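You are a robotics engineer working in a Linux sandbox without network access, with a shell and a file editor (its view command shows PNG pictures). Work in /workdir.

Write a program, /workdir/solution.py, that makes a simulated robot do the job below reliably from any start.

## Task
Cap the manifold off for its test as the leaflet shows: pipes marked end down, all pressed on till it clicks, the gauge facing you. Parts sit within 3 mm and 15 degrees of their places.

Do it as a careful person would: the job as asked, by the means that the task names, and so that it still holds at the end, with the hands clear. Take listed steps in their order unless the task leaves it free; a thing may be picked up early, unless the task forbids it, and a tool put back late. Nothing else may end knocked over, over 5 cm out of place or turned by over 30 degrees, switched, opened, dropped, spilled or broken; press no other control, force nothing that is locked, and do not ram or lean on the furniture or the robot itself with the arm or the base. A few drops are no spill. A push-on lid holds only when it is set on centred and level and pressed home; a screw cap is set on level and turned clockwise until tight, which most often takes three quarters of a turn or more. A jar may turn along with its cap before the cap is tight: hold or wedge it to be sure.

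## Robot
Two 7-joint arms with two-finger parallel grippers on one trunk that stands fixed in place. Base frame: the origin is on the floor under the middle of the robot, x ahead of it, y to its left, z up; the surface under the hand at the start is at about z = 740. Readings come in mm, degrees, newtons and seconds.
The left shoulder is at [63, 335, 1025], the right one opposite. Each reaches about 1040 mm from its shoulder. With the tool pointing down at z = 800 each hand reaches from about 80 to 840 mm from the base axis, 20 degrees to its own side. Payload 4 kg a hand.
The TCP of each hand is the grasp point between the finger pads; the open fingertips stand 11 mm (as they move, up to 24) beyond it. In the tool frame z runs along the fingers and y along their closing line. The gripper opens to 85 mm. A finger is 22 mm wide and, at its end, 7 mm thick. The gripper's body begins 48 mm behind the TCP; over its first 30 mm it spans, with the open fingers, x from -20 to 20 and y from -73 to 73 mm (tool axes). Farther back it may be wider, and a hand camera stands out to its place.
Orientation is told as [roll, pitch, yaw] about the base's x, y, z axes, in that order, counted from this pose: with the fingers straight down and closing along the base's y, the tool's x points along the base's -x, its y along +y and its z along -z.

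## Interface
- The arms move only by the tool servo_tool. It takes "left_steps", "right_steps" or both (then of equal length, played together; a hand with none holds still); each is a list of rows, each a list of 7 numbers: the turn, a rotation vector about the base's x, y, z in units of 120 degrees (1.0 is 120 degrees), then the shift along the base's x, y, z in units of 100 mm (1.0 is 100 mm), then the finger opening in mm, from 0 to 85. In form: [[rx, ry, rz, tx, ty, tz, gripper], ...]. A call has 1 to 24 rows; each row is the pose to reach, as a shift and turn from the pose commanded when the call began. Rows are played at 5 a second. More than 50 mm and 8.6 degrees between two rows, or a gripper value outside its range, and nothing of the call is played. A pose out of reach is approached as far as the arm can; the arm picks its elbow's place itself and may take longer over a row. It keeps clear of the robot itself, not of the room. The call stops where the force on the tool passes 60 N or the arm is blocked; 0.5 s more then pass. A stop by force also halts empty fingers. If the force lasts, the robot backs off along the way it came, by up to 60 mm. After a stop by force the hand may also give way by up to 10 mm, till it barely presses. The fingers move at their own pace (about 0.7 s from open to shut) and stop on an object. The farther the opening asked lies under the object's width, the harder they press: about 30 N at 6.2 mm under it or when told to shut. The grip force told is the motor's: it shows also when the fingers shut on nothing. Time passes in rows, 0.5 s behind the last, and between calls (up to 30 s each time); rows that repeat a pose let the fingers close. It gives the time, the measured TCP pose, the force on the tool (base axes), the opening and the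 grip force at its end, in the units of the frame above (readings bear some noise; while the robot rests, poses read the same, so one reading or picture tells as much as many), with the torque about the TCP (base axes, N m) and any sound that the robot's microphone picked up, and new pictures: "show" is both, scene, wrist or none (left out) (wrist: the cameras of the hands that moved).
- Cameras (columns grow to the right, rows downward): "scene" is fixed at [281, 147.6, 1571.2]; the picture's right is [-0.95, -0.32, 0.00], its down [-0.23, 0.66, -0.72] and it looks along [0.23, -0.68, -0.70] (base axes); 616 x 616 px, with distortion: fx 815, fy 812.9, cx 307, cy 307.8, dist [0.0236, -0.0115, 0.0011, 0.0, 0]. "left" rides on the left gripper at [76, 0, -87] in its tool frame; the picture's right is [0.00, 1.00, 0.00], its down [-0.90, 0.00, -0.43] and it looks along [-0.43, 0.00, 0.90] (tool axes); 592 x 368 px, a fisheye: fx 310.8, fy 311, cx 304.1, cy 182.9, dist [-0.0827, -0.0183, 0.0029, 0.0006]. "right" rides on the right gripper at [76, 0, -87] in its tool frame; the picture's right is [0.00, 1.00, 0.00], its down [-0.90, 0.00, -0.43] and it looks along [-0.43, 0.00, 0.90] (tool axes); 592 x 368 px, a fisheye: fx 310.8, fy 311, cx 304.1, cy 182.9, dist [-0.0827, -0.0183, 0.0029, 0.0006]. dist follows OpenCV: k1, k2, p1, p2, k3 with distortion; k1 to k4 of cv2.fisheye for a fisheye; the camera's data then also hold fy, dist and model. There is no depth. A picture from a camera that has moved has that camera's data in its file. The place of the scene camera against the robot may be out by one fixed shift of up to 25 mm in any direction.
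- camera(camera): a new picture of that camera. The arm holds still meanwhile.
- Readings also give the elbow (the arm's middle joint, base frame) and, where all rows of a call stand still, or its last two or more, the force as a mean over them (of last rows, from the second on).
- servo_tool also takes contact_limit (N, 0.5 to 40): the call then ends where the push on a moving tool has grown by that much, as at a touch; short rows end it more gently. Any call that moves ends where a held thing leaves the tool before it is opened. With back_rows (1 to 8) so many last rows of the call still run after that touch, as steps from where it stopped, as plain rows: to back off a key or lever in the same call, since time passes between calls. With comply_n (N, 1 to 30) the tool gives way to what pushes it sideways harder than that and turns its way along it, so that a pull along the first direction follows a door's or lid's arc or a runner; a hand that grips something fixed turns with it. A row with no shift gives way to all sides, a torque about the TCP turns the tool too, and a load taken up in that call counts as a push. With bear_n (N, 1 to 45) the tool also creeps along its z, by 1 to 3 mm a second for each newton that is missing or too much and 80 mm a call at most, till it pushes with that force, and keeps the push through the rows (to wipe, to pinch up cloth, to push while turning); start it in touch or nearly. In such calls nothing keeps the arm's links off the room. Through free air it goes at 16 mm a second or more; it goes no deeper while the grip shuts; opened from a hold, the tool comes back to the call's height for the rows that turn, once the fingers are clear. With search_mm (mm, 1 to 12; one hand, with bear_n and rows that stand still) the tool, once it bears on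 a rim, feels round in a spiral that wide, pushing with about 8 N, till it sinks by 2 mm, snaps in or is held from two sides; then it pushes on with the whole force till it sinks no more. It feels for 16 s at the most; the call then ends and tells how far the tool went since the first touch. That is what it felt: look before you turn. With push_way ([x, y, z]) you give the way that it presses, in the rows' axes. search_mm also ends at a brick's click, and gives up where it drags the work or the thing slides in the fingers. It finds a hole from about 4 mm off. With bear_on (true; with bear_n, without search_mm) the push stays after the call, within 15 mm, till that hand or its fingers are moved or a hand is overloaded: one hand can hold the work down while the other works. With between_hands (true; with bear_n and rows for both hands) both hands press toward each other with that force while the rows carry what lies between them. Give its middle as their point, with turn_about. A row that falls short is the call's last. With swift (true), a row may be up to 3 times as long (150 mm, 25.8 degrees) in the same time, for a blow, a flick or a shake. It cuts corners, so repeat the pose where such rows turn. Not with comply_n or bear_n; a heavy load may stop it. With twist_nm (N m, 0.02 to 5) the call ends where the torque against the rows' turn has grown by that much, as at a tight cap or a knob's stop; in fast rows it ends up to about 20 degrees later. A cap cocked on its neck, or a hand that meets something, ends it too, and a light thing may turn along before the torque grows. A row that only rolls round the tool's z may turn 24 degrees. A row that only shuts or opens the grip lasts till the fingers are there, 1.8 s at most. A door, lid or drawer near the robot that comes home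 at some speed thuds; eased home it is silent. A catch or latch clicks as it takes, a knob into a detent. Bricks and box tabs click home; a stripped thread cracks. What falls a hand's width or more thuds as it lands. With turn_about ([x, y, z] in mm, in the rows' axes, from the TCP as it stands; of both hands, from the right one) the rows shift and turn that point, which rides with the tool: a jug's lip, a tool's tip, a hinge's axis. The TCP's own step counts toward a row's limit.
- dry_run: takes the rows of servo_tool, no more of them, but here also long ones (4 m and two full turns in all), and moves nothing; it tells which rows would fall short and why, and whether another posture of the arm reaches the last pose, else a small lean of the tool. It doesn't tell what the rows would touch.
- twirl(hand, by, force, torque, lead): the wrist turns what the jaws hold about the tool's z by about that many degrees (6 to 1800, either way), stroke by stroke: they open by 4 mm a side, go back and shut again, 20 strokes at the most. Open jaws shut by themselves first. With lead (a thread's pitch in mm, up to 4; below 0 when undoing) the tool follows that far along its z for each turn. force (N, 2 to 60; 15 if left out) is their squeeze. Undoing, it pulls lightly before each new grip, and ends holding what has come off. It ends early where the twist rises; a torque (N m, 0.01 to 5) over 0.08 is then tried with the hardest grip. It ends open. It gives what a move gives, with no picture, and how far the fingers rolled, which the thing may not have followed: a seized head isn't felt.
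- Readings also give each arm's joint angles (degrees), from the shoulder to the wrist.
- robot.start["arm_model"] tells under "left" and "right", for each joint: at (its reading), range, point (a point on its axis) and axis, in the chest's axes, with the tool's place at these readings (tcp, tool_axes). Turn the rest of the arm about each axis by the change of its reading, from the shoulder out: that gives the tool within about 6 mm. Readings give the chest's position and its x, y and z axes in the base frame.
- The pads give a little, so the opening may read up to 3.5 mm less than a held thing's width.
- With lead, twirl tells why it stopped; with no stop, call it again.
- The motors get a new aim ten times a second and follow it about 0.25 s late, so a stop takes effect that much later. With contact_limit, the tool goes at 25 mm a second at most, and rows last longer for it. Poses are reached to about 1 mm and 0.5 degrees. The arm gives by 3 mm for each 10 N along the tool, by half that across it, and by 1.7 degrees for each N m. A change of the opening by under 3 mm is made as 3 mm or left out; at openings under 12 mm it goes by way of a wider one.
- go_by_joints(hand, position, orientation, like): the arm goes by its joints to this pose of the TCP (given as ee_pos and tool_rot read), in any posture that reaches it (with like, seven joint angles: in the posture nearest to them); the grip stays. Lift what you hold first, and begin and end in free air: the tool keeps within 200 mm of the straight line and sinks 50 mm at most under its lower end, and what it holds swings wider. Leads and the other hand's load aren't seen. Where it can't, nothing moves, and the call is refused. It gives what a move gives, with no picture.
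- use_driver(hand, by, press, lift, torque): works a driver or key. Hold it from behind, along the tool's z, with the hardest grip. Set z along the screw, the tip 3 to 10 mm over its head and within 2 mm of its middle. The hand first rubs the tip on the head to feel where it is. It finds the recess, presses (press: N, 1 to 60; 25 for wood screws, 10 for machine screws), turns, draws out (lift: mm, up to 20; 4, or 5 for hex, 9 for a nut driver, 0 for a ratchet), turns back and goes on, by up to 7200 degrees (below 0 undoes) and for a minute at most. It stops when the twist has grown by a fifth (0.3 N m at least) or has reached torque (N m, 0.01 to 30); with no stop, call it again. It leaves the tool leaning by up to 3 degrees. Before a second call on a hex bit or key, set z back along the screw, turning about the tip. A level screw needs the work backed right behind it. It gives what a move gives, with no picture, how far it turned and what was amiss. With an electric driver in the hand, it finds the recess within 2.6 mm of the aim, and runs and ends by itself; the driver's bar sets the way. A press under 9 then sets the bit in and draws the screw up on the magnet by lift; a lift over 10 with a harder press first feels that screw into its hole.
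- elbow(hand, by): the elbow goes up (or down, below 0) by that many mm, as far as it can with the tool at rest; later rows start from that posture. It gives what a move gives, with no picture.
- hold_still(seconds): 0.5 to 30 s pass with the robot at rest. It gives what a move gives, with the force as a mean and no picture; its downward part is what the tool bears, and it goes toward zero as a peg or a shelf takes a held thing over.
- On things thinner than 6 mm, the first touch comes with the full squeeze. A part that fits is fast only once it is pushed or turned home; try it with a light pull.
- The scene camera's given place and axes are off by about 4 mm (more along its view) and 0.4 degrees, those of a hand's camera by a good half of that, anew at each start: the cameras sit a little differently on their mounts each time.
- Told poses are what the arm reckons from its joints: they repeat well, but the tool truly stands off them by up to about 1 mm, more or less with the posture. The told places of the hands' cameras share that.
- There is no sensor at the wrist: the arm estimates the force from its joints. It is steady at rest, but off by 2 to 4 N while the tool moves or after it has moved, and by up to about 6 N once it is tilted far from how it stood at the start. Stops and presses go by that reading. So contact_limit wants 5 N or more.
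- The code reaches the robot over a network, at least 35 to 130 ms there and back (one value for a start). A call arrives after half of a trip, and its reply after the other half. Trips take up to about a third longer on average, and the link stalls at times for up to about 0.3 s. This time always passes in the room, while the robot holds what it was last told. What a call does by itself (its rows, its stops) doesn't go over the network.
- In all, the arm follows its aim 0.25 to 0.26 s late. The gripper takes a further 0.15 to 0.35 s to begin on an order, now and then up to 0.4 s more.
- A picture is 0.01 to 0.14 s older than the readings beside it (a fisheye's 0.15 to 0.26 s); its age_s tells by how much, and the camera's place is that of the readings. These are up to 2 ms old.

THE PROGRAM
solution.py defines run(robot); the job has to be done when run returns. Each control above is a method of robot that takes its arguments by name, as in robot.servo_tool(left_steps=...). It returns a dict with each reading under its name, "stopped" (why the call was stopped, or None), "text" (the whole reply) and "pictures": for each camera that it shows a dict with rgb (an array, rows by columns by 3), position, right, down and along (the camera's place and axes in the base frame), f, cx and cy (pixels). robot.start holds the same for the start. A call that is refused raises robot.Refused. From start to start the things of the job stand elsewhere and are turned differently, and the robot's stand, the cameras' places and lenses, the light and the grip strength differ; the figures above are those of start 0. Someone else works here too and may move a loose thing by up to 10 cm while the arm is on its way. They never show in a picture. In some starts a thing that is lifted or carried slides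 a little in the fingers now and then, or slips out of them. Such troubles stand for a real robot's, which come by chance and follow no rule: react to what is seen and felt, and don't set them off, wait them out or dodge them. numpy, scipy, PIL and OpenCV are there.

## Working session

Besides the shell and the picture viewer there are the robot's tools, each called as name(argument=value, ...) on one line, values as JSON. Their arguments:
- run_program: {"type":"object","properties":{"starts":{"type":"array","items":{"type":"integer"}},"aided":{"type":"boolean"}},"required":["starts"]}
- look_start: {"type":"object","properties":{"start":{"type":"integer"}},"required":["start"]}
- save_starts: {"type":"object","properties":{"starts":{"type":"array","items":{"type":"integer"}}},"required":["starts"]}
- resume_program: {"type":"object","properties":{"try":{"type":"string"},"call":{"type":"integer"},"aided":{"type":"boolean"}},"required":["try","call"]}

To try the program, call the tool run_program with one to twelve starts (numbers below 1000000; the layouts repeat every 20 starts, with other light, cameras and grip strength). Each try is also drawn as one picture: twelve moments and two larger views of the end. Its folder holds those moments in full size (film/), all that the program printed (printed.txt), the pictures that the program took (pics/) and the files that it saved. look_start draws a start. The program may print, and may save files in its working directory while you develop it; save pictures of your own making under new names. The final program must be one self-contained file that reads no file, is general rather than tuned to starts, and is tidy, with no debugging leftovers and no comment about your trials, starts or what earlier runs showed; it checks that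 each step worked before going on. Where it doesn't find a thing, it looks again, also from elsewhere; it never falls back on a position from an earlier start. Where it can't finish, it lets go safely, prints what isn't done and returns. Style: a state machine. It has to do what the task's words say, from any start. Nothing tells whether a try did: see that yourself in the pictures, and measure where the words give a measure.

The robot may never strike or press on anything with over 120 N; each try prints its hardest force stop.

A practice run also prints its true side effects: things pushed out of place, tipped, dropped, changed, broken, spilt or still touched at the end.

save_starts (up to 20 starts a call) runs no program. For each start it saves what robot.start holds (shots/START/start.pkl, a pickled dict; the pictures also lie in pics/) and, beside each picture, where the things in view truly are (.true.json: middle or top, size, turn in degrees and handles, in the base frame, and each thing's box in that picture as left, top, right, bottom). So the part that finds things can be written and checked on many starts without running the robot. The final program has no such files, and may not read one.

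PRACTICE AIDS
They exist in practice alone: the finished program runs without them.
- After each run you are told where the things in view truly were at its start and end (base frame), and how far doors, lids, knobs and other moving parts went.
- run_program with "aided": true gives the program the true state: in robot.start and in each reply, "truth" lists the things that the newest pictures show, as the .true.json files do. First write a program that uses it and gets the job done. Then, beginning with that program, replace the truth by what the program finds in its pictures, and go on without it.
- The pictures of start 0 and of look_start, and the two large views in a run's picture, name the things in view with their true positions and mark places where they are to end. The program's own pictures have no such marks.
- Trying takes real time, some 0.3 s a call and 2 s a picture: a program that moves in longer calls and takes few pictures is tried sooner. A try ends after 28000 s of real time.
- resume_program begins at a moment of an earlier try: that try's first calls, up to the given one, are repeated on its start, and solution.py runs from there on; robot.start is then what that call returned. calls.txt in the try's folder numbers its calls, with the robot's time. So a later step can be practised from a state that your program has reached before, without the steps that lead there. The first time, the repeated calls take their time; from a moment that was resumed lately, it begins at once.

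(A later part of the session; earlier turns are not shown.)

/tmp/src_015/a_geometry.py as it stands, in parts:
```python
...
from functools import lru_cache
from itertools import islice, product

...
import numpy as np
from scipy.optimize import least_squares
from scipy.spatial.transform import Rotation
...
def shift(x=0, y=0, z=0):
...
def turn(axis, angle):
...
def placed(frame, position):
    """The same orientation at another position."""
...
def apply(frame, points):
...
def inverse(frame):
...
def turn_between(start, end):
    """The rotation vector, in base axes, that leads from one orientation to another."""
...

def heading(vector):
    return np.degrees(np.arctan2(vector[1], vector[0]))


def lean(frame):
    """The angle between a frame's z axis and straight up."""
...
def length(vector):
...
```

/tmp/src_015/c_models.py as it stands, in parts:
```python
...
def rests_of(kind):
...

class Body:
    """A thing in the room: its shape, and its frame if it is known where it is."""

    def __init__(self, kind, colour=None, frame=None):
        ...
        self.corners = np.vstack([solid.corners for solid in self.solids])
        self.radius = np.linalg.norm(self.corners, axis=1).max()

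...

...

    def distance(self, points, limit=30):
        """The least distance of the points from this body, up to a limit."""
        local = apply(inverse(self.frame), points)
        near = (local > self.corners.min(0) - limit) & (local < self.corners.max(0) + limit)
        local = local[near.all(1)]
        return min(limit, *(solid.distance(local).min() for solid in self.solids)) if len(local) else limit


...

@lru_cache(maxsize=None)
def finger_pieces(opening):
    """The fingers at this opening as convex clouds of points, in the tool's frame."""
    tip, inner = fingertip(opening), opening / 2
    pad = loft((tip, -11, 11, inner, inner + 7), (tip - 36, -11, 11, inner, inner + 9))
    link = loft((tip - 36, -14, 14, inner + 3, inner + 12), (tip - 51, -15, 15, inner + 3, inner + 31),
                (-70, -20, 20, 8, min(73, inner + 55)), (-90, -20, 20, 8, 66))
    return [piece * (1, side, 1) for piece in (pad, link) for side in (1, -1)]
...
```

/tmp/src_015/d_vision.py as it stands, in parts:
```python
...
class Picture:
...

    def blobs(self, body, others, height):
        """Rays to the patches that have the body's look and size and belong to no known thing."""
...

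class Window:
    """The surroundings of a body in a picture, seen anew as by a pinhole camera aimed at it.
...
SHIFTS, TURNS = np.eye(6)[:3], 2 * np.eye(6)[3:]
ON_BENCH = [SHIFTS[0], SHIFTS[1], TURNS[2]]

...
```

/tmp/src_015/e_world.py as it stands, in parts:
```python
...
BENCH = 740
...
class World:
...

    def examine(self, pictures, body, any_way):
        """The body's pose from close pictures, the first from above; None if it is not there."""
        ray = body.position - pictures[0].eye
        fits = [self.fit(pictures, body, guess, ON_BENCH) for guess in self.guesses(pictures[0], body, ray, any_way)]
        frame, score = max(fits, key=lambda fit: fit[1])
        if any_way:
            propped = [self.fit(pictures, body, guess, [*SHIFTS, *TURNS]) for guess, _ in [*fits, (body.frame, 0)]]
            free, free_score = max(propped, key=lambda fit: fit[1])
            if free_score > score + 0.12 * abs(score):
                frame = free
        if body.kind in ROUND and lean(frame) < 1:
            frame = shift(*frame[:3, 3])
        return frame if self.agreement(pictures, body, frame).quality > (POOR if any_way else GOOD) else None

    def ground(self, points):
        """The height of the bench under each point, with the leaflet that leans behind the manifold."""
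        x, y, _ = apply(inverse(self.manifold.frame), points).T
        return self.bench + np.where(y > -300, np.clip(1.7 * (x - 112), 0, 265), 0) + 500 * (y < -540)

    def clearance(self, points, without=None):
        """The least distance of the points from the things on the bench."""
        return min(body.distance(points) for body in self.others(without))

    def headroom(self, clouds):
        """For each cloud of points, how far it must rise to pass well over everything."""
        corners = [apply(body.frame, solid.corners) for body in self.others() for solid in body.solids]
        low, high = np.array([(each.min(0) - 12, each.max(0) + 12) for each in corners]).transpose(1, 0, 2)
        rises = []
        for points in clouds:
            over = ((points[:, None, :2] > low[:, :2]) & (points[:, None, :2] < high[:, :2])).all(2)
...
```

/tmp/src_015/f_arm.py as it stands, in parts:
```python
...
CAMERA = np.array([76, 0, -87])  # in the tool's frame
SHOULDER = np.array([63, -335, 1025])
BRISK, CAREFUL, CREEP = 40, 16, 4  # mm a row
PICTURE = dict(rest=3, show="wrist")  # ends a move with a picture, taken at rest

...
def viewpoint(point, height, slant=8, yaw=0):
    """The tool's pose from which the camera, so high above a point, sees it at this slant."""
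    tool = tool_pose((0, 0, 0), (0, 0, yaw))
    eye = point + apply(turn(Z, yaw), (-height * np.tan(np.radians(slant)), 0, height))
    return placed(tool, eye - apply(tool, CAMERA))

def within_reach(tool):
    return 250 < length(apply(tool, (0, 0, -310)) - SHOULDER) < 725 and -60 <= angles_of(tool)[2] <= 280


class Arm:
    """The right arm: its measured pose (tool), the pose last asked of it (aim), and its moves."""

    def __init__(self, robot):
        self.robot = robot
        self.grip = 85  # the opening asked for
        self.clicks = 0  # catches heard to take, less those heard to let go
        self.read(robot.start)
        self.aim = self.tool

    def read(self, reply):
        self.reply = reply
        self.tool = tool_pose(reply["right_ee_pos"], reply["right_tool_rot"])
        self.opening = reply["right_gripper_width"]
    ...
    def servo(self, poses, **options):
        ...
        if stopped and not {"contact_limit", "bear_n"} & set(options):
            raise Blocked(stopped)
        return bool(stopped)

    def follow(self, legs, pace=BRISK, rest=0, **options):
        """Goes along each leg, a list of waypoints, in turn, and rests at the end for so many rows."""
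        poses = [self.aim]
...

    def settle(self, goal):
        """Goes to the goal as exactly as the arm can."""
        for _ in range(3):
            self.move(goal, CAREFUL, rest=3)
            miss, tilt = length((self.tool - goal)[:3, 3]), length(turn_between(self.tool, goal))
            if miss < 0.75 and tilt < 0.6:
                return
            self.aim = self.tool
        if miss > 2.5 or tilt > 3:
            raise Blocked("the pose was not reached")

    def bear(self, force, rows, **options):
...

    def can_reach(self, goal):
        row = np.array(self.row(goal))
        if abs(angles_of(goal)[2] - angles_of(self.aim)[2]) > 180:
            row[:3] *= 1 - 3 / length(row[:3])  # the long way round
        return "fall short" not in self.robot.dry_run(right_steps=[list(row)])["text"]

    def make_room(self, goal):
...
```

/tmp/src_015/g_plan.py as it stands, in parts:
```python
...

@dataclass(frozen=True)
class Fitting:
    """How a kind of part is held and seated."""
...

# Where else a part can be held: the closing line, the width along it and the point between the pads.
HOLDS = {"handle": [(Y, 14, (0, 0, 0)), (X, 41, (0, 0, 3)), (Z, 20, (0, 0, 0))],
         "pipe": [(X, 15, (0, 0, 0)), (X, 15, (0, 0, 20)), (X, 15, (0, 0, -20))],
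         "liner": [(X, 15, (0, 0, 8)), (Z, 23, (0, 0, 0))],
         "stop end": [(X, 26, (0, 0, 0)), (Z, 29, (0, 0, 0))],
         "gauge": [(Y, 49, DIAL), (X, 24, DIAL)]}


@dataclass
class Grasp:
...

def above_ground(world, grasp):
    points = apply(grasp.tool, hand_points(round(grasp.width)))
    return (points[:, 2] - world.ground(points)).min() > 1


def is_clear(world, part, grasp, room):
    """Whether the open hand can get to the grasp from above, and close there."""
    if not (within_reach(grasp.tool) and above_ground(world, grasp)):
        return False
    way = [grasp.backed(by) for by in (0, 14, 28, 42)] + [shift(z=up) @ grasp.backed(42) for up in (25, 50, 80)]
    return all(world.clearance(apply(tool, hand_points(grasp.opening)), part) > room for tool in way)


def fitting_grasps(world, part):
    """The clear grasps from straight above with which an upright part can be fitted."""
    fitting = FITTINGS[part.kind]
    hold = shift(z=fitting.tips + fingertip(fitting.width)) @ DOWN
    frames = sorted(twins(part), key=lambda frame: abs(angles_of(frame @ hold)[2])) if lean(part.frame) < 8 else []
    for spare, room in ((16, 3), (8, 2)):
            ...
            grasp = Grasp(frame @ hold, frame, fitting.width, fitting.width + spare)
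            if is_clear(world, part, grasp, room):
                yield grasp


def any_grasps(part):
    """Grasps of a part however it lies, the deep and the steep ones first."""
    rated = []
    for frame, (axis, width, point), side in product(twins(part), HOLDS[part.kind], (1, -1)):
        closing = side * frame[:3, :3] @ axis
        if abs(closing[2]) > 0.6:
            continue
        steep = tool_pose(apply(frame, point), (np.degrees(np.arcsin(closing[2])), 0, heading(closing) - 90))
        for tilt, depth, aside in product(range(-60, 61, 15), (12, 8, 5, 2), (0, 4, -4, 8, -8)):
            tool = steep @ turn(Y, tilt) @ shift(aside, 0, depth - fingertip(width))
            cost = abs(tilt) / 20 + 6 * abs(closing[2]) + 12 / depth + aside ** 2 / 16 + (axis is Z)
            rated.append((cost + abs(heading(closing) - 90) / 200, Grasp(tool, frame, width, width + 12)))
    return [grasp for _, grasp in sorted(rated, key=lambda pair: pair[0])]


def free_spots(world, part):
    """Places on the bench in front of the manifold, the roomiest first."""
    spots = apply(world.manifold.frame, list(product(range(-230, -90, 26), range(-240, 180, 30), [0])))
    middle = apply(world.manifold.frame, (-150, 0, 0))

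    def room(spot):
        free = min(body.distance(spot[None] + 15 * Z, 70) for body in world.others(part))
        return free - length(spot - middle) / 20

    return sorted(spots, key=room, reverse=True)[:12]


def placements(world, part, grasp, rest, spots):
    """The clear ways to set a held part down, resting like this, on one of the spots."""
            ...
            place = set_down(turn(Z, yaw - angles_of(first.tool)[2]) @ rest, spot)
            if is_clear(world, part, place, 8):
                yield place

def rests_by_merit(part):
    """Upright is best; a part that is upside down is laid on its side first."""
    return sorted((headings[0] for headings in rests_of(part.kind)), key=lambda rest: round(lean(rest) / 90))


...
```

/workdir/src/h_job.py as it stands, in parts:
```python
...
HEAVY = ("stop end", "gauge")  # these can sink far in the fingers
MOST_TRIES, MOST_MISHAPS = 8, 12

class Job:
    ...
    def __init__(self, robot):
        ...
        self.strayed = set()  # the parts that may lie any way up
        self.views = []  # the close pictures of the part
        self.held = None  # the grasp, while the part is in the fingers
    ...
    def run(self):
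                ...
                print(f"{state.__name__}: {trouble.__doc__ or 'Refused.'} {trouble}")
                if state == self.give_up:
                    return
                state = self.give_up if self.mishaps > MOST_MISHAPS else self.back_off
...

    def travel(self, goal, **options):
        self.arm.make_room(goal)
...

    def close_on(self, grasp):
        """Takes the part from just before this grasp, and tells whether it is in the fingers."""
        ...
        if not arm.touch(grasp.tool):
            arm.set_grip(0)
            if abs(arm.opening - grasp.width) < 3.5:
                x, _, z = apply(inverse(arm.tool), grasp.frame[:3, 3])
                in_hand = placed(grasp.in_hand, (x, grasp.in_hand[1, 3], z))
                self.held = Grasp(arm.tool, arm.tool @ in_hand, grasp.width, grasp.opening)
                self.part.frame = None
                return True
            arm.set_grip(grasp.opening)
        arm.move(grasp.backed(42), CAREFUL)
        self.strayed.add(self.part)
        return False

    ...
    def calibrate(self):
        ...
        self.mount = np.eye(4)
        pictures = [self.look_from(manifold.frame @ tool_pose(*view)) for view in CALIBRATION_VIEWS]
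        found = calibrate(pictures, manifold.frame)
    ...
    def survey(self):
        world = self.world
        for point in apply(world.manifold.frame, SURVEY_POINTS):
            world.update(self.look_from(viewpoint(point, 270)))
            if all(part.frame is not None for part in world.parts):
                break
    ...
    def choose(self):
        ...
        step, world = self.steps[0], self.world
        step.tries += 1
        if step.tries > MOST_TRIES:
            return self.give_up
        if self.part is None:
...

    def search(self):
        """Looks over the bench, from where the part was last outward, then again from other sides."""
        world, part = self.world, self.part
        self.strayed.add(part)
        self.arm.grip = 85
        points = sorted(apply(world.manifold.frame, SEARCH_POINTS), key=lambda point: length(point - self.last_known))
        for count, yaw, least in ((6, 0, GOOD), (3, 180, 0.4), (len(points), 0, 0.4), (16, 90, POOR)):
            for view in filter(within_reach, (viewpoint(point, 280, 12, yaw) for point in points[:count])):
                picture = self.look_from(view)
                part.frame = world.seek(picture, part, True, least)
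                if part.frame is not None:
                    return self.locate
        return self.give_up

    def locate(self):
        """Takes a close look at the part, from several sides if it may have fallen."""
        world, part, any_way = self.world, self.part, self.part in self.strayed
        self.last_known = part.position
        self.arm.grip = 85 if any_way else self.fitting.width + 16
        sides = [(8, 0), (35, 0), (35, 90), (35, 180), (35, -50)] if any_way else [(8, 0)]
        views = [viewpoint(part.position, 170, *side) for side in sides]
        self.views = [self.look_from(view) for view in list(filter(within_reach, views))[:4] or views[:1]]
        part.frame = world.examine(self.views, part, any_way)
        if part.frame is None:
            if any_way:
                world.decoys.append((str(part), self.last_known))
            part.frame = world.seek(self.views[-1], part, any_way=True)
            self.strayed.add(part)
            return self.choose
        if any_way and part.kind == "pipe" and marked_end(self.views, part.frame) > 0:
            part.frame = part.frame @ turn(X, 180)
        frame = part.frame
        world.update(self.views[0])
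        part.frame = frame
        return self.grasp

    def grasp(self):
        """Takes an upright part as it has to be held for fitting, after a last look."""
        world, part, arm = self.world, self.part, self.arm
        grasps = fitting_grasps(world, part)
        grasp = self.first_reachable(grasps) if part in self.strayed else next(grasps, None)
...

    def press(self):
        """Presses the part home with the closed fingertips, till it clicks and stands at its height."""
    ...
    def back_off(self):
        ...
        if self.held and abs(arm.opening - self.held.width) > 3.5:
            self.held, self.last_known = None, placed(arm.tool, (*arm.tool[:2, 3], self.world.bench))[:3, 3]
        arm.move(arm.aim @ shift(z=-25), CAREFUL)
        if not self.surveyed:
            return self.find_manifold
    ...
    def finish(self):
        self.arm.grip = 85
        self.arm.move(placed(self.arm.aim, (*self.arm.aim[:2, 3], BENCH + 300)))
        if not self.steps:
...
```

View /workdir/v/a.png

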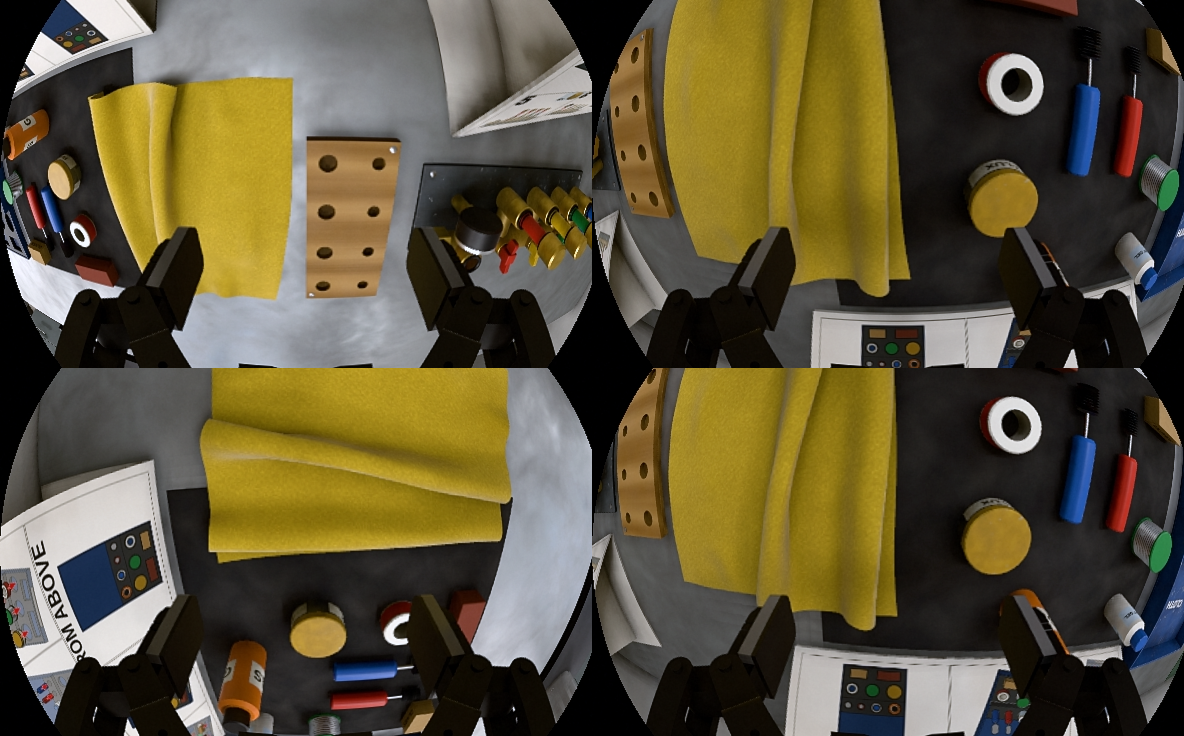

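```bash
cd /workdir; cat > /tmp/j7.py <<'E'
import sys; sys.path.insert(0,'/workdir')
from rp import *
rows=[]
for run in ('015_start5','015_start2','015_start13','015_start7'):
    for r in pickle.load(open(f'/workdir/runs/{run}/replies.pkl','rb')):
        if isinstance(r,str) or 'right_ee_pos' not in r: continue
        k=[x for x in r if 'right' in x and 'joint' in x][0]
        T=toolpose(r); w=apply(T,(0,0,-310))-(60,-335,1025); j=r[k]
        e=np.array(r['right_elbow'])-(60,-335,1025)
        a=w/length(w); up=Z-a*a[2]; up/=length(up); side=np.cross(a,up)
        rows.append((heading(w),length(w),angles_of(T)[2],j[6],j[5],np.degrees(np.arctan2(e@side,e@up)),lean(T@DOWN)))
rows=np.array(rows)
for lo in range(-50,40,10):
    m=(rows[:,0]>=lo)&(rows[:,0]<lo+10)
    if m.any():
        d=rows[m,3]-rows[m,2]+rows[m,0]
        print(lo,m.sum(),'j7-yaw+az',np.percentile(d,[0,50,100]).round(),'swivel',np.percentile(rows[m,5],[0,50,100]).round(),'j6',rows[m,4].max(),'yaw',rows[m,2].min().round(),rows[m,2].max().round())
E
python3 /tmp/j7.py
```

```text
-50 67 j7-yaw+az [-179. -159. -113.] swivel [-83. -35.  -1.] j6 102.3 yaw -50.0 90.0
-40 150 j7-yaw+az [-197. -163. -119.] swivel [-84. -21.  16.] j6 102.3 yaw -43.0 180.0
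-30 449 j7-yaw+az [-213. -162. -127.] swivel [-83. -31.  36.] j6 105.7 yaw -8.0 180.0
-20 303 j7-yaw+az [-193. -157. -131.] swivel [-81. -35.  35.] j6 103.2 yaw -2.0 180.0
-10 65 j7-yaw+az [-180. -157. -138.] swivel [-43. -24.   8.] j6 97.5 yaw -0.0 180.0
0 148 j7-yaw+az [-180. -151. -133.] swivel [-60. -37.   2.] j6 98.5 yaw -0.0 180.0
20 13 j7-yaw+az [-179. -154. -147.] swivel [-98. -90. -34.] j6 114.3 yaw -0.0 90.0
```

```bash
cd /workdir; python3 - <<'E'
import re
def sub(path, old, new, count=1):
    s=open(path).read()
    assert old in s, (path, old[:60])
    open(path,'w').write(s.replace(old,new,count))

f='src/f_arm.py'
sub(f,'''SHOULDER = np.array([63, -335, 1025])
BRISK, CAREFUL, CREEP = 40, 16, 4  # mm a row
''','''SHOULDER = np.array([60, -335, 1025])
UPPER_ARM, FOREARM, HAND = 421, 314, 310
REACH = 731  # from the shoulder to the wrist
BRISK, LADEN, CAREFUL, CREEP = 40, 28, 16, 4  # mm a row
''')
sub(f,'''    tool = tool_pose((0, 0, 0), (0, 0, yaw))
''','''    yaw = max(yaw, heading(point - SHOULDER) - 5)
    tool = tool_pose((0, 0, 0), (0, 0, yaw))
''')
sub(f,'''def within_reach(tool):
    return 250 < length(apply(tool, (0, 0, -310)) - SHOULDER) < 725 and -60 <= angles_of(tool)[2] <= 280
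''','''def within_reach(tool):
    """Whether the arm is long enough for this pose, and the wrist can bend and turn that far."""
    wrist = apply(tool, (0, 0, -HAND)) - SHOULDER
    span, bearing = length(wrist), heading(wrist)
    if not (280 < span < REACH and -25 < angles_of(tool)[2] - bearing < 320):
        return False
    droop = np.arccos((span ** 2 + FOREARM ** 2 - UPPER_ARM ** 2) / (2 * span * FOREARM)) - np.arcsin(wrist[2] / span)
    forearm = apply(turn(Z, bearing), (np.cos(droop), 0, -np.sin(droop)))
    return forearm @ tool[:3, 2] > np.cos(np.radians(115))


def drawn_in(tool):
    """The pose, moved level towards the shoulder as far as it takes to be in easy reach."""
    wrist = apply(tool, (0, 0, -HAND)) - SHOULDER
    excess = 1 - np.sqrt((REACH - 7) ** 2 - wrist[2] ** 2) / length(wrist[:2])
    return shift(*-max(excess, 0) * wrist[:2]) @ tool
''')
sub(f,'''            raise Blocked(stopped)
        return bool(stopped)
''','''            raise Blocked(stopped)
        if "out of reach" in self.reply["text"]:
            raise Blocked("out of reach")
        return bool(stopped)
''')
sub(f,'''    def settle(self, goal):
        """Goes to the goal as exactly as the arm can."""
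        for _ in range(3):
            self.move(goal, CAREFUL, rest=3)
            miss, tilt = length((self.tool - goal)[:3, 3]), length(turn_between(self.tool, goal))
            if miss < 0.75 and tilt < 0.6:
                return
            self.aim = self.tool
        if miss > 2.5 or tilt > 3:
            raise Blocked("the pose was not reached")
''','''    def is_at(self, goal, miss, tilt):
        return length((self.tool - goal)[:3, 3]) < miss and length(turn_between(self.tool, goal)) < tilt

    def settle(self, goal):
        """Goes to the goal as exactly as the arm can."""
        for _ in range(2):
            if self.is_at(goal, 1, 0.7):
                return
            self.move(goal, CAREFUL, rest=3)
        if not self.is_at(goal, 2.5, 3):
            raise Blocked("the pose was not reached")
''')
sub(f,'''    def can_reach(self, goal):
        row = np.array(self.row(goal))
        if abs(angles_of(goal)[2] - angles_of(self.aim)[2]) > 180:
            row[:3] *= 1 - 3 / length(row[:3])  # the long way round
        return "fall short" not in self.robot.dry_run(right_steps=[list(row)])["text"]
''','''    def can_follow(self, legs):
        poses = [self.aim]
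        for leg in legs:
            way = along([poses[-1], *leg], BRISK)
            poses += [way[index] for index in np.unique(np.linspace(1, len(way) - 1, 24 // len(legs)).astype(int))]
        return "fall short" not in self.robot.dry_run(right_steps=[self.row(each) for each in poses[1:]])["text"]
''')

g='src/g_plan.py'
s=open(g).read()
a=s.index('# Where else a part'); b=s.index('@dataclass\nclass Grasp')
s=s[:a]+'''# Where else a part can be held: the closing line, the width along it and the point between the pads.
HOLDS = {"handle": [(Y, 14, (0, 0, 0)), (X, 41, (0, 0, 3)), (Z, 20, (0, 0, 0)), (Y, 6, (19, 0, 3))],
         "pipe": [(X, 15, (0, 0, along)) for along in (0, 18, -18, 36, -36)],
         "liner": [(X, 15, (0, 0, 8)), (X, 11, (0, 0, -6)), (Z, 23, (0, 0, 0))],
         "stop end": [(X, 26, (0, 0, 0)), (Z, 29, (0, 0, 0))],
         "gauge": [(Y, 49, DIAL), (X, 24, DIAL), (Y, 15, (0, 0, -24)), (X, 15, (0, 0, -24))]}


'''+s[b:]
a=s.index('def above_ground'); b=s.index('def fitting_grasps')
s=s[:a]+'''def above_ground(world, grasp):
    points = apply(grasp.tool, hand_points(round(grasp.width)))
    return (points[:, 2] - world.ground(points)).min() > 1


def room_for(world, part, grasp):
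    """How near the open hand comes to other things on its way down to a grasp; below 0 if there is no way."""
    if not (within_reach(grasp.tool) and within_reach(grasp.backed(42)) and above_ground(world, grasp)):
        return -1
    room = np.inf
    for back, up in ((0, 0), (10, 0), (20, 0), (30, 0), (42, 0), (42, 25), (42, 50), (42, 80)):
        room = min(room, world.clearance(apply(shift(z=up) @ grasp.backed(back), hand_points(grasp.opening)), part))
        if room < 0:
            break
    return room


'''+s[b:]
s=s.replace('if is_clear(world, part, grasp, room):\n                yield grasp\n\n\ndef any','if room_for(world, part, grasp) > room:\n                yield grasp\n\n\ndef any')
a=s.index('def any_grasps'); b=s.index('def free_spots')
s=s[:a]+'''def any_grasps(part):
    """Grasps of a part however it lies, the deep, the steep and the central ones first."""
    rated = {}
    for frame, (rank, (axis, width, point)), side in product(twins(part), enumerate(HOLDS[part.kind]), (1, -1)):
        closing, middle = side * frame[:3, :3] @ axis, apply(frame, point)
        key = (*closing.round(2), *middle.round())
        if abs(closing[2]) > 0.72 or key in rated:
            continue
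        steep = tool_pose(middle, (np.degrees(np.arcsin(closing[2])), 0, heading(closing) - 90))
        base = rank / 2 + 6 * abs(closing[2]) + abs(heading(closing) - 90) / 200
        rated[key] = [(base + abs(tilt) / 20 + 12 / depth + aside ** 2 / 16 + 12 / spare,
                       Grasp(steep @ turn(Y, tilt) @ shift(aside, 0, depth - fingertip(width)), frame, width, width + spare))
                      for tilt, depth, aside, spare in product(range(-60, 61, 15), (12, 8, 5, 2), (0, 4, -4, 8, -8), (12, 6))]
    return [grasp for _, grasp in sorted(chain(*rated.values()), key=lambda pair: pair[0])]


'''+s[b:]
s=s.replace('if is_clear(world, part, place, 8):','if room_for(world, part, place) > 8:')
a=s.index('def rests_by_merit'); 
s=s[:a]+'''def rests_by_merit(part, grasp):
    """Upright is best; a part that is upside down is laid on its side first. Last, it is left as it was."""
    rests = sorted((headings[0] for headings in rests_of(part.kind)), key=lambda rest: round(lean(rest) / 90))
    return [rest for rest in rests if lean(rest) < 135] + [placed(grasp.frame, 0)]


def righting_grasps(world, part):
    """The clear grasps after which a part can be set down in the open, those that right it first."""
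    grasps, spots, rooms = any_grasps(part), free_spots(world, part), {}
    rests = rests_by_merit(part, grasps[0])
    for rest, least in [*product(rests, (4, 1.5)), (None, 0)]:
        for index, grasp in enumerate(grasps):
            if rest is None or (rest @ inverse(grasp.in_hand))[2, 2] < -0.42:
                if index not in rooms:
                    rooms[index] = room_for(world, part, grasp)
                if rooms[index] > least and (rest is None or any(placements(world, part, grasp, rest, spots))):
                    yield grasp


def route(world, start, goal, points):
    """Legs that take the points (in the tool's frame) up, across as low as is safe, and down."""
    poses = along([start, goal], 15)
    for _ in range(2):  # rising shortens the reach, and drawing in changes what lies below
        heights = np.array([each[2, 3] for each in poses])
        heights += np.maximum(world.headroom([apply(each, points) for each in poses]), 0)
        for _ in range(len(poses) ** 2):  # pulled taut
            heights[1:-1] = np.maximum(heights[1:-1], (heights[:-2] + heights[2:]) / 2)
        poses = [drawn_in(placed(each, (*each[:2, 3], height))) for each, height in zip(poses, heights)]
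    return [poses[:1], poses[1:], [goal]]


'''
open(g,'w').write(s)
sub('src/a_geometry.py','from itertools import islice, product','from itertools import chain, islice, product')
E
cat > /tmp/p1.py <<'E'
import sys; sys.path.insert(0,'/workdir')
from rp import *
R=Replay('015_start2'); W=R.world()
for i,c in enumerate(OUTLET_COLOURS):
    h=[p for p in W.parts if str(p)==c+' handle'][0]; h.frame=W.manifold.frame@shift(*SPINDLES[i][:2],71.5)
ns=[n for n,s,p in R.shots if s=='LOCATE' and p=='blue pipe'][-4:]
P=[R.pic(n) for n in ns]
part=[p for p in W.parts if str(p)=='blue pipe'][0]; part.frame=shift(617,-571,779)
part.frame=W.examine(P,part,True); print(part.position,lean(part.frame),part.frame[:3,2])
t=time.time(); G=any_grasps(part); print(len(G),time.time()-t)
for k,g in zip(range(6),righting_grasps(W,part)):
    print(round(time.time()-t,1),g.tool[:3,3].round(),angles_of(g.tool).round(),g.opening,g.in_hand[:3,3].round(),round(room_for(W,part,g),1))
print(time.time()-t)
print('pipe clearance',W.clearance(apply(part.frame,[(7.5*np.cos(a),7.5*np.sin(a),z) for a in np.arange(0,6.3,.4) for z in np.arange(-42,43,3)]),part))
E
python3 /tmp/p1.py
```

```text
[ 616.53230135 -570.78975182  778.785     ] 129.3820475338586 [ 0.69865729 -0.3306093  -0.63448836]
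32400 0.5929596424102783
121.39094662666321
pipe clearance -2.3333922105191984
```

```bash
cd /workdir; python3 - <<'E'
def sub(path, old, new, count=1):
    s=open(path).read()
    assert old in s, (path, old[:60])
    open(path,'w').write(s.replace(old,new,count))
sub('src/c_models.py','''    def distance(self, points, limit=30):
        """The least distance of the points from this body, up to a limit."""
        local = apply(inverse(self.frame), points)
        near = (local > self.corners.min(0) - limit) & (local < self.corners.max(0) + limit)
        local = local[near.all(1)]
        return min(limit, *(solid.distance(local).min() for solid in self.solids)) if len(local) else limit
''','''    def distances(self, points, limit):
        """The distance of each point from this body, up to a limit."""
        local = apply(inverse(self.frame), points)
        near = ((local > self.low - limit) & (local < self.high + limit)).all(1)
        result = np.full(len(points), float(limit))
        if near.any():
            result[near] = np.min([solid.distance(local[near]) for solid in self.solids], axis=0).clip(max=limit)
        return result
''')
sub('src/c_models.py','''        self.radius =''','''        self.low, self.high = self.corners.min(0), self.corners.max(0)
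        self.radius =''')
sub('src/e_world.py','''    def clearance(self, points, without=None):
        """The least distance of the points from the things on the bench."""
        return min(body.distance(points) for body in self.others(without))
''','''    def clearances(self, points, without, limit=10):
        """The distance of each point from the things on the bench, up to a limit."""
        return np.min([body.distances(points, limit) for body in self.others(without)], axis=0)
''')
g='src/g_plan.py'
sub(g,'''        room = min(room, world.clearance(apply(shift(z=up) @ grasp.backed(back), hand_points(grasp.opening)), part))
''','''        points = apply(shift(z=up) @ grasp.backed(back), hand_points(grasp.opening))
        room = min(room, world.clearances(points, part).min())
''')
sub(g,'''    middle = apply(world.manifold.frame, (-150, 0, 0))

    def room(spot):
        free = min(body.distance(spot[None] + 15 * Z, 70) for body in world.others(part))
        return free - length(spot - middle) / 20

    return sorted(spots, key=room, reverse=True)[:12]
''','''    detours = np.linalg.norm(spots - apply(world.manifold.frame, (-150, 0, 0)), axis=1)
    return spots[np.argsort(detours / 20 - world.clearances(spots + 15 * Z, part, 70))[:12]]
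''')
sub(g,'''def fitting_grasps(''','''def with_free_tips(world, part, grasps):
    """The grasps whose fingertips are in nothing: a quick first sifting."""
    tips = np.vstack([apply(grasp.tool, tip_points(grasp.opening)) for grasp in grasps])
    free = (world.clearances(tips, part) > 0) & (tips[:, 2] > world.ground(tips))
    return [grasp for grasp, each in zip(grasps, free.reshape(len(grasps), -1)) if each.all()]


def fitting_grasps(''')
sub(g,'''    grasps, spots, rooms = any_grasps(part), free_spots(world, part), {}
    rests = rests_by_merit(part, grasps[0])
    for rest, least in [*product(rests, (4, 1.5)), (None, 0)]:
''','''    grasps, spots, rooms = with_free_tips(world, part, any_grasps(part)), free_spots(world, part), {}
    for rest, least in [*product(rests_by_merit(part), (4, 1.5)), (None, 3), (None, 1.5), (None, 0)]:
''')
sub(g,'''def rests_by_merit(part, grasp):
    """Upright is best; a part that is upside down is laid on its side first. Last, it is left as it was."""
    rests = sorted((headings[0] for headings in rests_of(part.kind)), key=lambda rest: round(lean(rest) / 90))
    return [rest for rest in rests if lean(rest) < 135] + [placed(grasp.frame, 0)]
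''','''def rests_by_merit(part):
    """Upright is best; a part that is upside down is laid on its side first."""
    return [headings[0] for headings in rests_of(part.kind) if lean(headings[0]) < 135]
''')
sub('src/c_models.py','''@lru_cache(maxsize=None)
def hand_points''','''@lru_cache(maxsize=None)
def tip_points(opening):
    return np.array(list(product((-11, 0, 11), (-opening / 2 - 7, opening / 2 + 7), fingertip(opening) - np.array((0, 16)))))


@lru_cache(maxsize=None)
def hand_points''')
E
sed -i '/pipe clearance/d' /tmp/p1.py; echo 'print(len(with_free_tips(W,part,G)))' >> /tmp/p1.py; python3 /tmp/p1.py
```

```text
[ 616.53230135 -570.78975182  778.785     ] 129.3820475338586 [ 0.69865729 -0.3306093  -0.63448836]
32400 0.5860040187835693
10.418772459030151
1604
```

```bash
cd /workdir; python3 - <<'E'
def sub(path, old, new, count=1):
    s=open(path).read()
    assert old in s, (path, old[:60])
    open(path,'w').write(s.replace(old,new,count))
def between(path, start, end, new):
    s=open(path).read(); a=s.index(start); b=s.index(end,a) if end else len(s)
    open(path,'w').write(s[:a]+new+s[b:])

# ---- models
sub('src/c_models.py','''class Body:''','''def attitudes_of(kind):
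    """Orientations, about 30 degrees apart, among which is one near any that a part can have."""
    tilts = [turn(Z, way) @ turn(Y, tilt) for tilt in range(0, 91 if kind == "pipe" else 181, 30)
             for way in np.arange(0, 360, 30 / max(np.sin(np.radians(tilt)), 0.01))]
    return [tilt @ turn(Z, angle) for tilt in tilts for angle in range(0, {"handle": 180, "gauge": 360}.get(kind, 1), 30)]


class Body:''')

# ---- vision
between('src/d_vision.py','    def blobs(','class Window','''    def unexplained(self, body, others):
        """For each telling look of the body, the pixels that have it and belong to no known thing."""
        for look in {solid.look for solid in body.solids if solid is body.solids[0] or solid.look in HUES}:
            known = np.zeros(self.usable.shape, np.uint8)
            for other in others:
                for solid in other.solids:
                    if alike(look, solid.look):
                        fill(known, self.project(apply(other.frame, solid.corners)))
            yield (self.look(look) * self.usable > 0.62) & ~grown(known, 3)

    def blobs(self, body, others, height):
        """Rays to the unexplained patches that have the body's look and size."""
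        rays = []
        for patches in self.unexplained(body, others):
            _, _, stats, middles = cv2.connectedComponentsWithStats(patches.astype(np.uint8))
            for pixels, middle in zip(stats[1:, cv2.CC_STAT_AREA], middles[1:]):
                ray = self.ray(middle)
                area = pixels * (length(self.point_at(ray, height) - self.eye) / self.focal[0]) ** 2
                if pixels > 15 and ray[2] < -0.55 and 0.06 < area / body.radius ** 2 < 7:
                    rays.append(ray)
        return rays

    def evidence(self, body, others, points):
        """For each point, from 0 to 1, how much unexplained of the body's look is seen there."""
        patches = cv2.GaussianBlur(np.any(list(self.unexplained(body, others)), axis=0).astype(np.float32), (0, 0), 4)
        return map_coordinates(patches, self.project(points).T[::-1], order=0)


''')
sub('src/a_geometry.py','from scipy.optimize','from scipy.ndimage import map_coordinates\nfrom scipy.optimize')

# ---- world
between('src/e_world.py','    def examine(','    def ground(','''    def examine(self, pictures, body, any_way):
        """The body's pose from close pictures, the first from above; None if it is not there."""
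        ray = body.position - pictures[0].eye
        fits = [self.fit(pictures, body, guess, ON_BENCH) for guess in self.guesses(pictures[0], body, ray, any_way)]
        frame, score = max(fits, key=lambda fit: fit[1])
        if any_way:
            starts = [frame, body.frame, *self.lodgings(pictures, body)]
            free, free_score = max((self.fit(pictures, body, start, ANY_WAY) for start in starts), key=lambda fit: fit[1])
            if free_score > score + 0.12 * abs(score):
                frame, _ = self.fit(pictures, body, free, ANY_WAY)
        if body.kind in ROUND and lean(frame) < 1:
            frame = shift(*frame[:3, 3])
        found = self.agreement(pictures, body, frame)
        return frame if (found.seen > 0.25 and found.match - found.spill > POOR if any_way else found.quality > GOOD) else None

    def lodgings(self, pictures, body):
        """Likely poses of a part that may have come to rest on anything, any way up."""
        span = np.arange(-90, 91, 4)
        points = np.array(list(product(span, span, range(4, 160, 4)))) + (*body.position[:2], self.bench)
        evidence = sum(picture.evidence(body, self.others(body), points) for picture in pictures)
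        near = np.linalg.norm(points - points[evidence.argmax()], axis=1) < 2 * body.radius
        middle = shift(*points[near & (evidence >= 0.75 * evidence.max())].mean(0))
        windows = [self.window(picture, body, middle, 0.8, body.radius + 10) for picture in pictures]
        frames = sorted((middle @ attitude for attitude in attitudes_of(body.kind)),
                        key=lambda frame: -sum(window.score(frame) for window in windows))
        fits = sorted((refine(windows, frame, ANY_WAY, step=4) for frame in frames[:8]), key=lambda fit: -fit[1])
        return [frame for frame, _ in fits[:3]]

''')
sub('src/d_vision.py','ON_BENCH = [SHIFTS[0], SHIFTS[1], TURNS[2]]','ON_BENCH, ANY_WAY = [SHIFTS[0], SHIFTS[1], TURNS[2]], [*SHIFTS, *TURNS]')

# ---- plan
between('src/g_plan.py','def placements(','def rests_by_merit','''def placements(world, part, grasp, rest, spots, drop=0):
    """The clear ways to set a held part down on one of the spots, resting like this, or so far above."""
    def set_down(frame, spot):
        frame = placed(frame, spot + Z * (drop - part.bottom(placed(frame, 0))))
        return Grasp(frame @ inverse(grasp.in_hand), frame, grasp.width, grasp.opening)

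    first = set_down(rest, spots[0])
    if lean(first.tool @ DOWN) < 65 and above_ground(world, first):
        for spot, yaw in product(spots, (0, 45, -45, 90, 135, 180, 225, 270)):
            place = set_down(turn(Z, yaw - angles_of(first.tool)[2]) @ rest, spot)
            if room_for(world, part, place) > 8:
                yield place


''')

# ---- job
j='src/h_job.py'
sub(j,'MOST_TRIES, MOST_MISHAPS = 8, 12','MOST_TRIES, MOST_MISHAPS = 12, 30')
sub(j,'''        self.views = []  # the close''','''        self.sightings = None  # the search for it, while one is under way
        self.misses = []  # the tool's poses in which the fingers did not get it
        self.views = []  # the close''')
sub(j,'''                if state == self.give_up:
''','''                if state in (self.give_up, self.finish):
''')
between(j,'    def travel(','    def close_on(','''    def way_to(self, goal):
        self.arm.make_room(goal)
        return route(self.world, self.arm.aim, goal, self.outline())

    def travel(self, goal, **options):
        self.arm.follow(self.way_to(goal), LADEN if self.held else BRISK, **options)

    def pictures_from(self, tools):
        """A picture from each pose that there is a way to, or from as near it as is safe and in reach."""
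        for tool in tools:
            rise, = self.world.headroom([apply(drawn_in(tool), self.outline())])
            legs = self.way_to(drawn_in(shift(z=max(rise, 0)) @ tool))
            if self.arm.can_follow(legs):
                self.arm.follow(legs, **PICTURE)
                yield self.picture()

    def look_about(self):
        """The poses in which the part seems to lie: where it was last, from there outward, from other sides."""
        world, part = self.world, self.part
        yield placed(self.home, self.last_known)
        points = sorted(apply(world.manifold.frame, SEARCH_POINTS), key=lambda point: length(point - self.last_known))
        for count, yaw, least in ((6, 0, GOOD), (3, 180, 0.4), (len(points), 0, 0.4), (16, 90, POOR)):
            for picture in self.pictures_from(viewpoint(point, 280, 12, yaw) for point in points[:count]):
                while (frame := world.seek(picture, part, True, least)) is not None:
                    yield frame

    def first_reachable(self, grasps):
        """The first of these grasps that is unlike those that failed and that the arm can get to."""
        fresh = (grasp for grasp in grasps if not any(is_near(grasp.tool, miss, 8, 25) for miss in self.misses))
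        for grasp in islice(fresh, 40):
            if self.arm.can_follow([*self.way_to(grasp.backed(42)), [grasp.tool]]):
                return grasp
        return None

''')
sub(j,'''        arm.move(grasp.backed(42), CAREFUL)
        self.strayed''','''        arm.move(grasp.backed(42), CAREFUL)
        self.misses.append(grasp.tool)
        self.strayed''')
sub(j,'''                self.part.frame = None
                return True''','''                self.part.frame, self.misses = None, []
                return True''')
sub(j,'''pictures = [self.look_from(manifold.frame @ tool_pose(*view)) for view in CALIBRATION_VIEWS]''','''pictures = list(self.pictures_from(manifold.frame @ tool_pose(*view) for view in CALIBRATION_VIEWS))''')
sub(j,'''        for point in apply(world.manifold.frame, SURVEY_POINTS):
            world.update(self.look_from(viewpoint(point, 270)))
''','''        for picture in self.pictures_from(viewpoint(point, 270) for point in apply(world.manifold.frame, SURVEY_POINTS)):
            world.update(picture)
''')
sub(j,'''        step.tries += 1
''','''        step.tries += 1
        self.sightings = None
''')
between(j,'    def search(self):','    def press(self):','''    def search(self):
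        """Goes on with the search for a part that is not where it was."""
        self.strayed.add(self.part)
        self.arm.grip = 85
        self.sightings = self.sightings or self.look_about()
        self.part.frame = next(self.sightings, None)
        if self.part.frame is not None:
            return self.locate
        self.world.decoys.clear()
        self.steps[0].tries += MOST_TRIES // 2
        return self.choose

    def locate(self):
        """Takes a close look at the part, from several sides if it may have fallen."""
        world, part, any_way = self.world, self.part, self.part in self.strayed
        self.last_known = part.position
        self.arm.grip = 85 if any_way else self.fitting.width + 16
        above = viewpoint(part.position, 170)
        sides = [viewpoint(part.position, 170, 35, yaw) for yaw in (0, 90, 180, -50)] if any_way else []
        self.views = list(islice(self.pictures_from([above, *filter(within_reach, sides)]), 4))
        frame = world.examine(self.views, part, any_way) if self.views else None
        if frame is None and any_way:
            world.decoys.append((str(part), self.last_known))
            return self.search
        if frame is None:
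            part.frame = world.seek(self.views[0], part, any_way=True) if self.views else None
            self.strayed.add(part)
            return self.choose
        part.frame = frame
        if length((part.position - self.last_known)[:2]) > 45:
            return self.choose
        if any_way and part.kind == "pipe" and marked_end(self.views, frame) > 0:
            frame = frame @ turn(X, 180)
        world.update(self.views[0])
        part.frame = frame
        return self.press if self.is_in_place() else self.grasp

    def is_in_place(self):
        """Whether the part stands in or on its place, the right way round."""
        home = shift(z=self.fitting.depth / 2) @ self.home
        across = lambda frame: length((frame - home)[:2, 3])
        return any(is_near(frame, home, self.fitting.depth / 2 + 2, 12) and across(frame) < 3.5 for frame in twins(self.part))

    def grasp(self):
        """Takes an upright part as it has to be held for fitting, after a last look."""
        world, part, arm = self.world, self.part, self.arm
        grasp = self.first_reachable(fitting_grasps(world, part))
        if grasp is None:
            return self.right
        arm.grip = grasp.opening
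        self.travel(grasp.backed(self.standoff(grasp) + 6), **PICTURE)
        picture = self.picture()
        frame, _ = world.fit([self.views[0], picture], part, grasp.frame, ON_BENCH[:2 if part.kind in ROUND else 3])
        found = world.agreement([picture], part, frame)
        if found.seen > 0.5 and found.match < POOR or length((frame - grasp.frame)[:3, 3]) > 3:
            return self.choose
        if part.kind == "pipe" and marked_end([picture], frame) > 0:
            part.frame = frame @ turn(X, 180)
            return self.right
        grasp = Grasp(frame @ inverse(grasp.in_hand), frame, grasp.width, grasp.opening)
        return self.carry if self.close_on(grasp) else self.choose

    def right(self):
        """Takes a part that has fallen over or is hemmed in, to set it down in the open."""
        grasp = self.first_reachable(righting_grasps(self.world, self.part))
        self.strayed.add(self.part)
        if grasp is None:
            self.steps[0].tries += 3
            return self.choose
        self.arm.grip = grasp.opening
        self.travel(grasp.backed(max(self.standoff(grasp), 42)))
        if not self.close_on(grasp):
            return self.choose
        self.arm.move(self.held.backed(12), CAREFUL)
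        return self.put_down

    def put_down(self):
        """Sets the part down in the open: upright if it can be, else on its side, else as it is held."""
        world, part, arm = self.world, self.part, self.arm
        spots = free_spots(world, part)
        ways = [(rest, 0) for rest in rests_by_merit(part)] + [(self.held.frame, drop) for drop in (0, 4, 8, 14, 22)]
        place = self.first_reachable(place for rest, drop in ways
                                     for place in islice(placements(world, part, self.held, rest, spots, drop), 10))
        place = place or self.held
        self.travel(shift(z=12) @ place.tool, rest=2)
        arm.touch(shift(z=-1.5) @ place.tool, 6)
        self.let_go()
        self.strayed.add(part)
        return self.choose

    def carry(self):
        """Brings the part over its place, and looks how a heavy one sits in the fingers."""
        arm, part, held = self.arm, self.part, self.held
        above, ending = (20, PICTURE) if part.kind in HEAVY else (12, dict(rest=2))
        self.travel(shift(z=self.fitting.depth + above) @ self.home @ inverse(held.in_hand), **ending)
        if abs(arm.opening - held.width) > 3.5:
            raise Slipped()
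        if part.kind in HEAVY:
            frame = arm.tool @ held.in_hand
            window = Window(self.picture(), part, frame, self.world.others(), margin=16)
            frame, _ = refine([window], frame, [(*arm.tool[:3, 2], 0, 0, 0)], step=4)
            if agreement([window], frame).quality > POOR:
                self.held = Grasp(arm.tool, frame, held.width, held.opening)
        return self.insert

    def insert(self):
        """Lowers the part into its place, feeling for the hole if it lands on the rim."""
        arm, fitting = self.arm, self.fitting
        home = self.home @ inverse(self.held.in_hand)

        def sunk():
            return fitting.depth - (arm.tool - home)[2, 3]

        for spiral in (4, 7):
            arm.settle(placed(home, (*home[:2, 3], arm.tool[2, 3])))
            arm.touch(shift(z=fitting.short) @ home, 9)
            if sunk() < 5:
                arm.bear(9, 5, search_mm=spiral)
            if 5 <= sunk() < fitting.depth + 4 and arm.is_at(placed(home, (*home[:2, 3], arm.tool[2, 3])), 8, 4):
                self.let_go()
                return self.press
            arm.move(shift(z=sunk() + 8) @ arm.aim, CAREFUL)
        return self.put_down

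''')
sub(j,'''        arm.set_grip(0)
        for force in (36, 41, 45):
''','''        arm.set_grip(0)
        if length((arm.tool - home)[:2, 3]) > 10:
            self.travel(shift(z=self.fitting.depth + 8) @ home)
        for force in (36, 41, 45):
''')
sub(j,'''            self.held, self.last_known = None, placed(arm.tool, (*arm.tool[:2, 3], self.world.bench))[:3, 3]
        arm.move(arm.aim @ shift(z=-25), CAREFUL)
''','''            self.held, self.last_known = None, np.append(arm.tool[:2, 3], self.world.bench + 30)
        arm.move(drawn_in(arm.aim @ shift(z=-25)), CAREFUL)
''')
sub(j,'self.arm.move(placed(self.arm.aim, (*self.arm.aim[:2, 3], BENCH + 300)))','self.travel(drawn_in(tool_pose((*self.arm.aim[:2, 3], self.world.bench + 300))))')
sub('src/a_geometry.py','''def heading(''','''def is_near(one, other, distance, angle):
    return length((one - other)[:3, 3]) < distance and length(turn_between(one, other)) < angle


def heading(''')
f='src/f_arm.py'
sub(f,'''    def is_at(self, goal, miss, tilt):
        return length((self.tool - goal)[:3, 3]) < miss and length(turn_between(self.tool, goal)) < tilt

''','')
sub(f,'self.is_at(goal, 1, 0.7)','is_near(self.tool, goal, 1, 0.7)')
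sub(f,'self.is_at(goal, 2.5, 3)','is_near(self.tool, goal, 2.5, 3)')
sub(j,'arm.is_at(placed(home, (*home[:2, 3], arm.tool[2, 3])), 8, 4)','length((arm.tool - home)[:2, 3]) < 8')
E
python3 --version; cat > /tmp/p2.py <<'E'
import sys; sys.path.insert(0,'/workdir')
from rp import *
R=Replay('015_start2'); W=R.world()
for i,c in enumerate(OUTLET_COLOURS):
    h=[p for p in W.parts if str(p)==c+' handle'][0]; h.frame=W.manifold.frame@shift(*SPINDLES[i][:2],71.5)
ns=[n for n,s,p in R.shots if s=='LOCATE' and p=='blue pipe'][-4:]
P=[R.pic(n) for n in ns]
part=[p for p in W.parts if str(p)=='blue pipe'][0]; part.frame=shift(640,-600,770)
t=time.time(); L=W.lodgings(P,part); print([ (f[:3,3].round(),f[:3,2].round(2)) for f in L],time.time()-t)
part.frame=W.examine(P,part,True); print(part.position,lean(part.frame),part.frame[:3,2],time.time()-t)
R=Replay('015_start5'); W=R.world()
for i,c in enumerate(OUTLET_COLOURS):
    for k,pl in (('handle',SPINDLES),('pipe',OUTLETS)):
        h=[p for p in W.parts if str(p)==c+' '+k][0]; h.frame=W.manifold.frame@shift(*pl[i][:2],FITTINGS[k].home)
    [p for p in W.parts if p.kind=='stop end'][i].frame=W.manifold.frame@shift(*OUTLETS[i][:2],133.5)
part=W.parts[0]
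P=[R.pic(n) for n in (350,351,352,353)]; part.frame=shift(583,-432,800)
t=time.time(); L=W.lodgings(P,part); print([ (f[:3,3].round(),f[:3,2].round(2)) for f in L],time.time()-t)
part.frame=W.examine(P,part,True); print(part.position,lean(part.frame),part.frame[:3,0],time.time()-t,W.agreement(P,part,part.frame))
ims=[overlay(p,[part],1) for p in P]
cv2.imwrite('/workdir/v/a.png',np.vstack([np.hstack(ims[:2]),np.hstack(ims[2:])]))
E
python3 /tmp/p2.py
```

```text
Python 3.13.15
[(array([ 617., -571.,  777.]), array([ 0.68, -0.33, -0.65])), (array([ 617., -571.,  777.]), array([-0.69,  0.32,  0.65])), (array([ 617., -571.,  777.]), array([ 0.69, -0.32, -0.65]))] 0.43683671951293945
[ 617.2606383  -571.05053191  777.88340426] 130.72070979153904 [ 0.68562632 -0.32299662 -0.65237239] 1.2364001274108887
[(array([ 580., -341.,  891.]), array([ 1.  , -0.03,  0.02])), (array([ 581., -342.,  890.]), array([ 1.  ,  0.01, -0.07])), (array([ 584., -345.,  879.]), array([ 0.94, -0.16, -0.29]))] 1.046799659729004
[ 574.16176471 -348.04411765  913.25588235] 79.9570883170969 [-0.02930028  0.82080567 -0.57045556] 3.5702414512634277 Agreement(seen=np.float64(0.3144602852052974), match=np.float64(0.9957655349813164), spill=np.float64(0.046558465021478875))
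```

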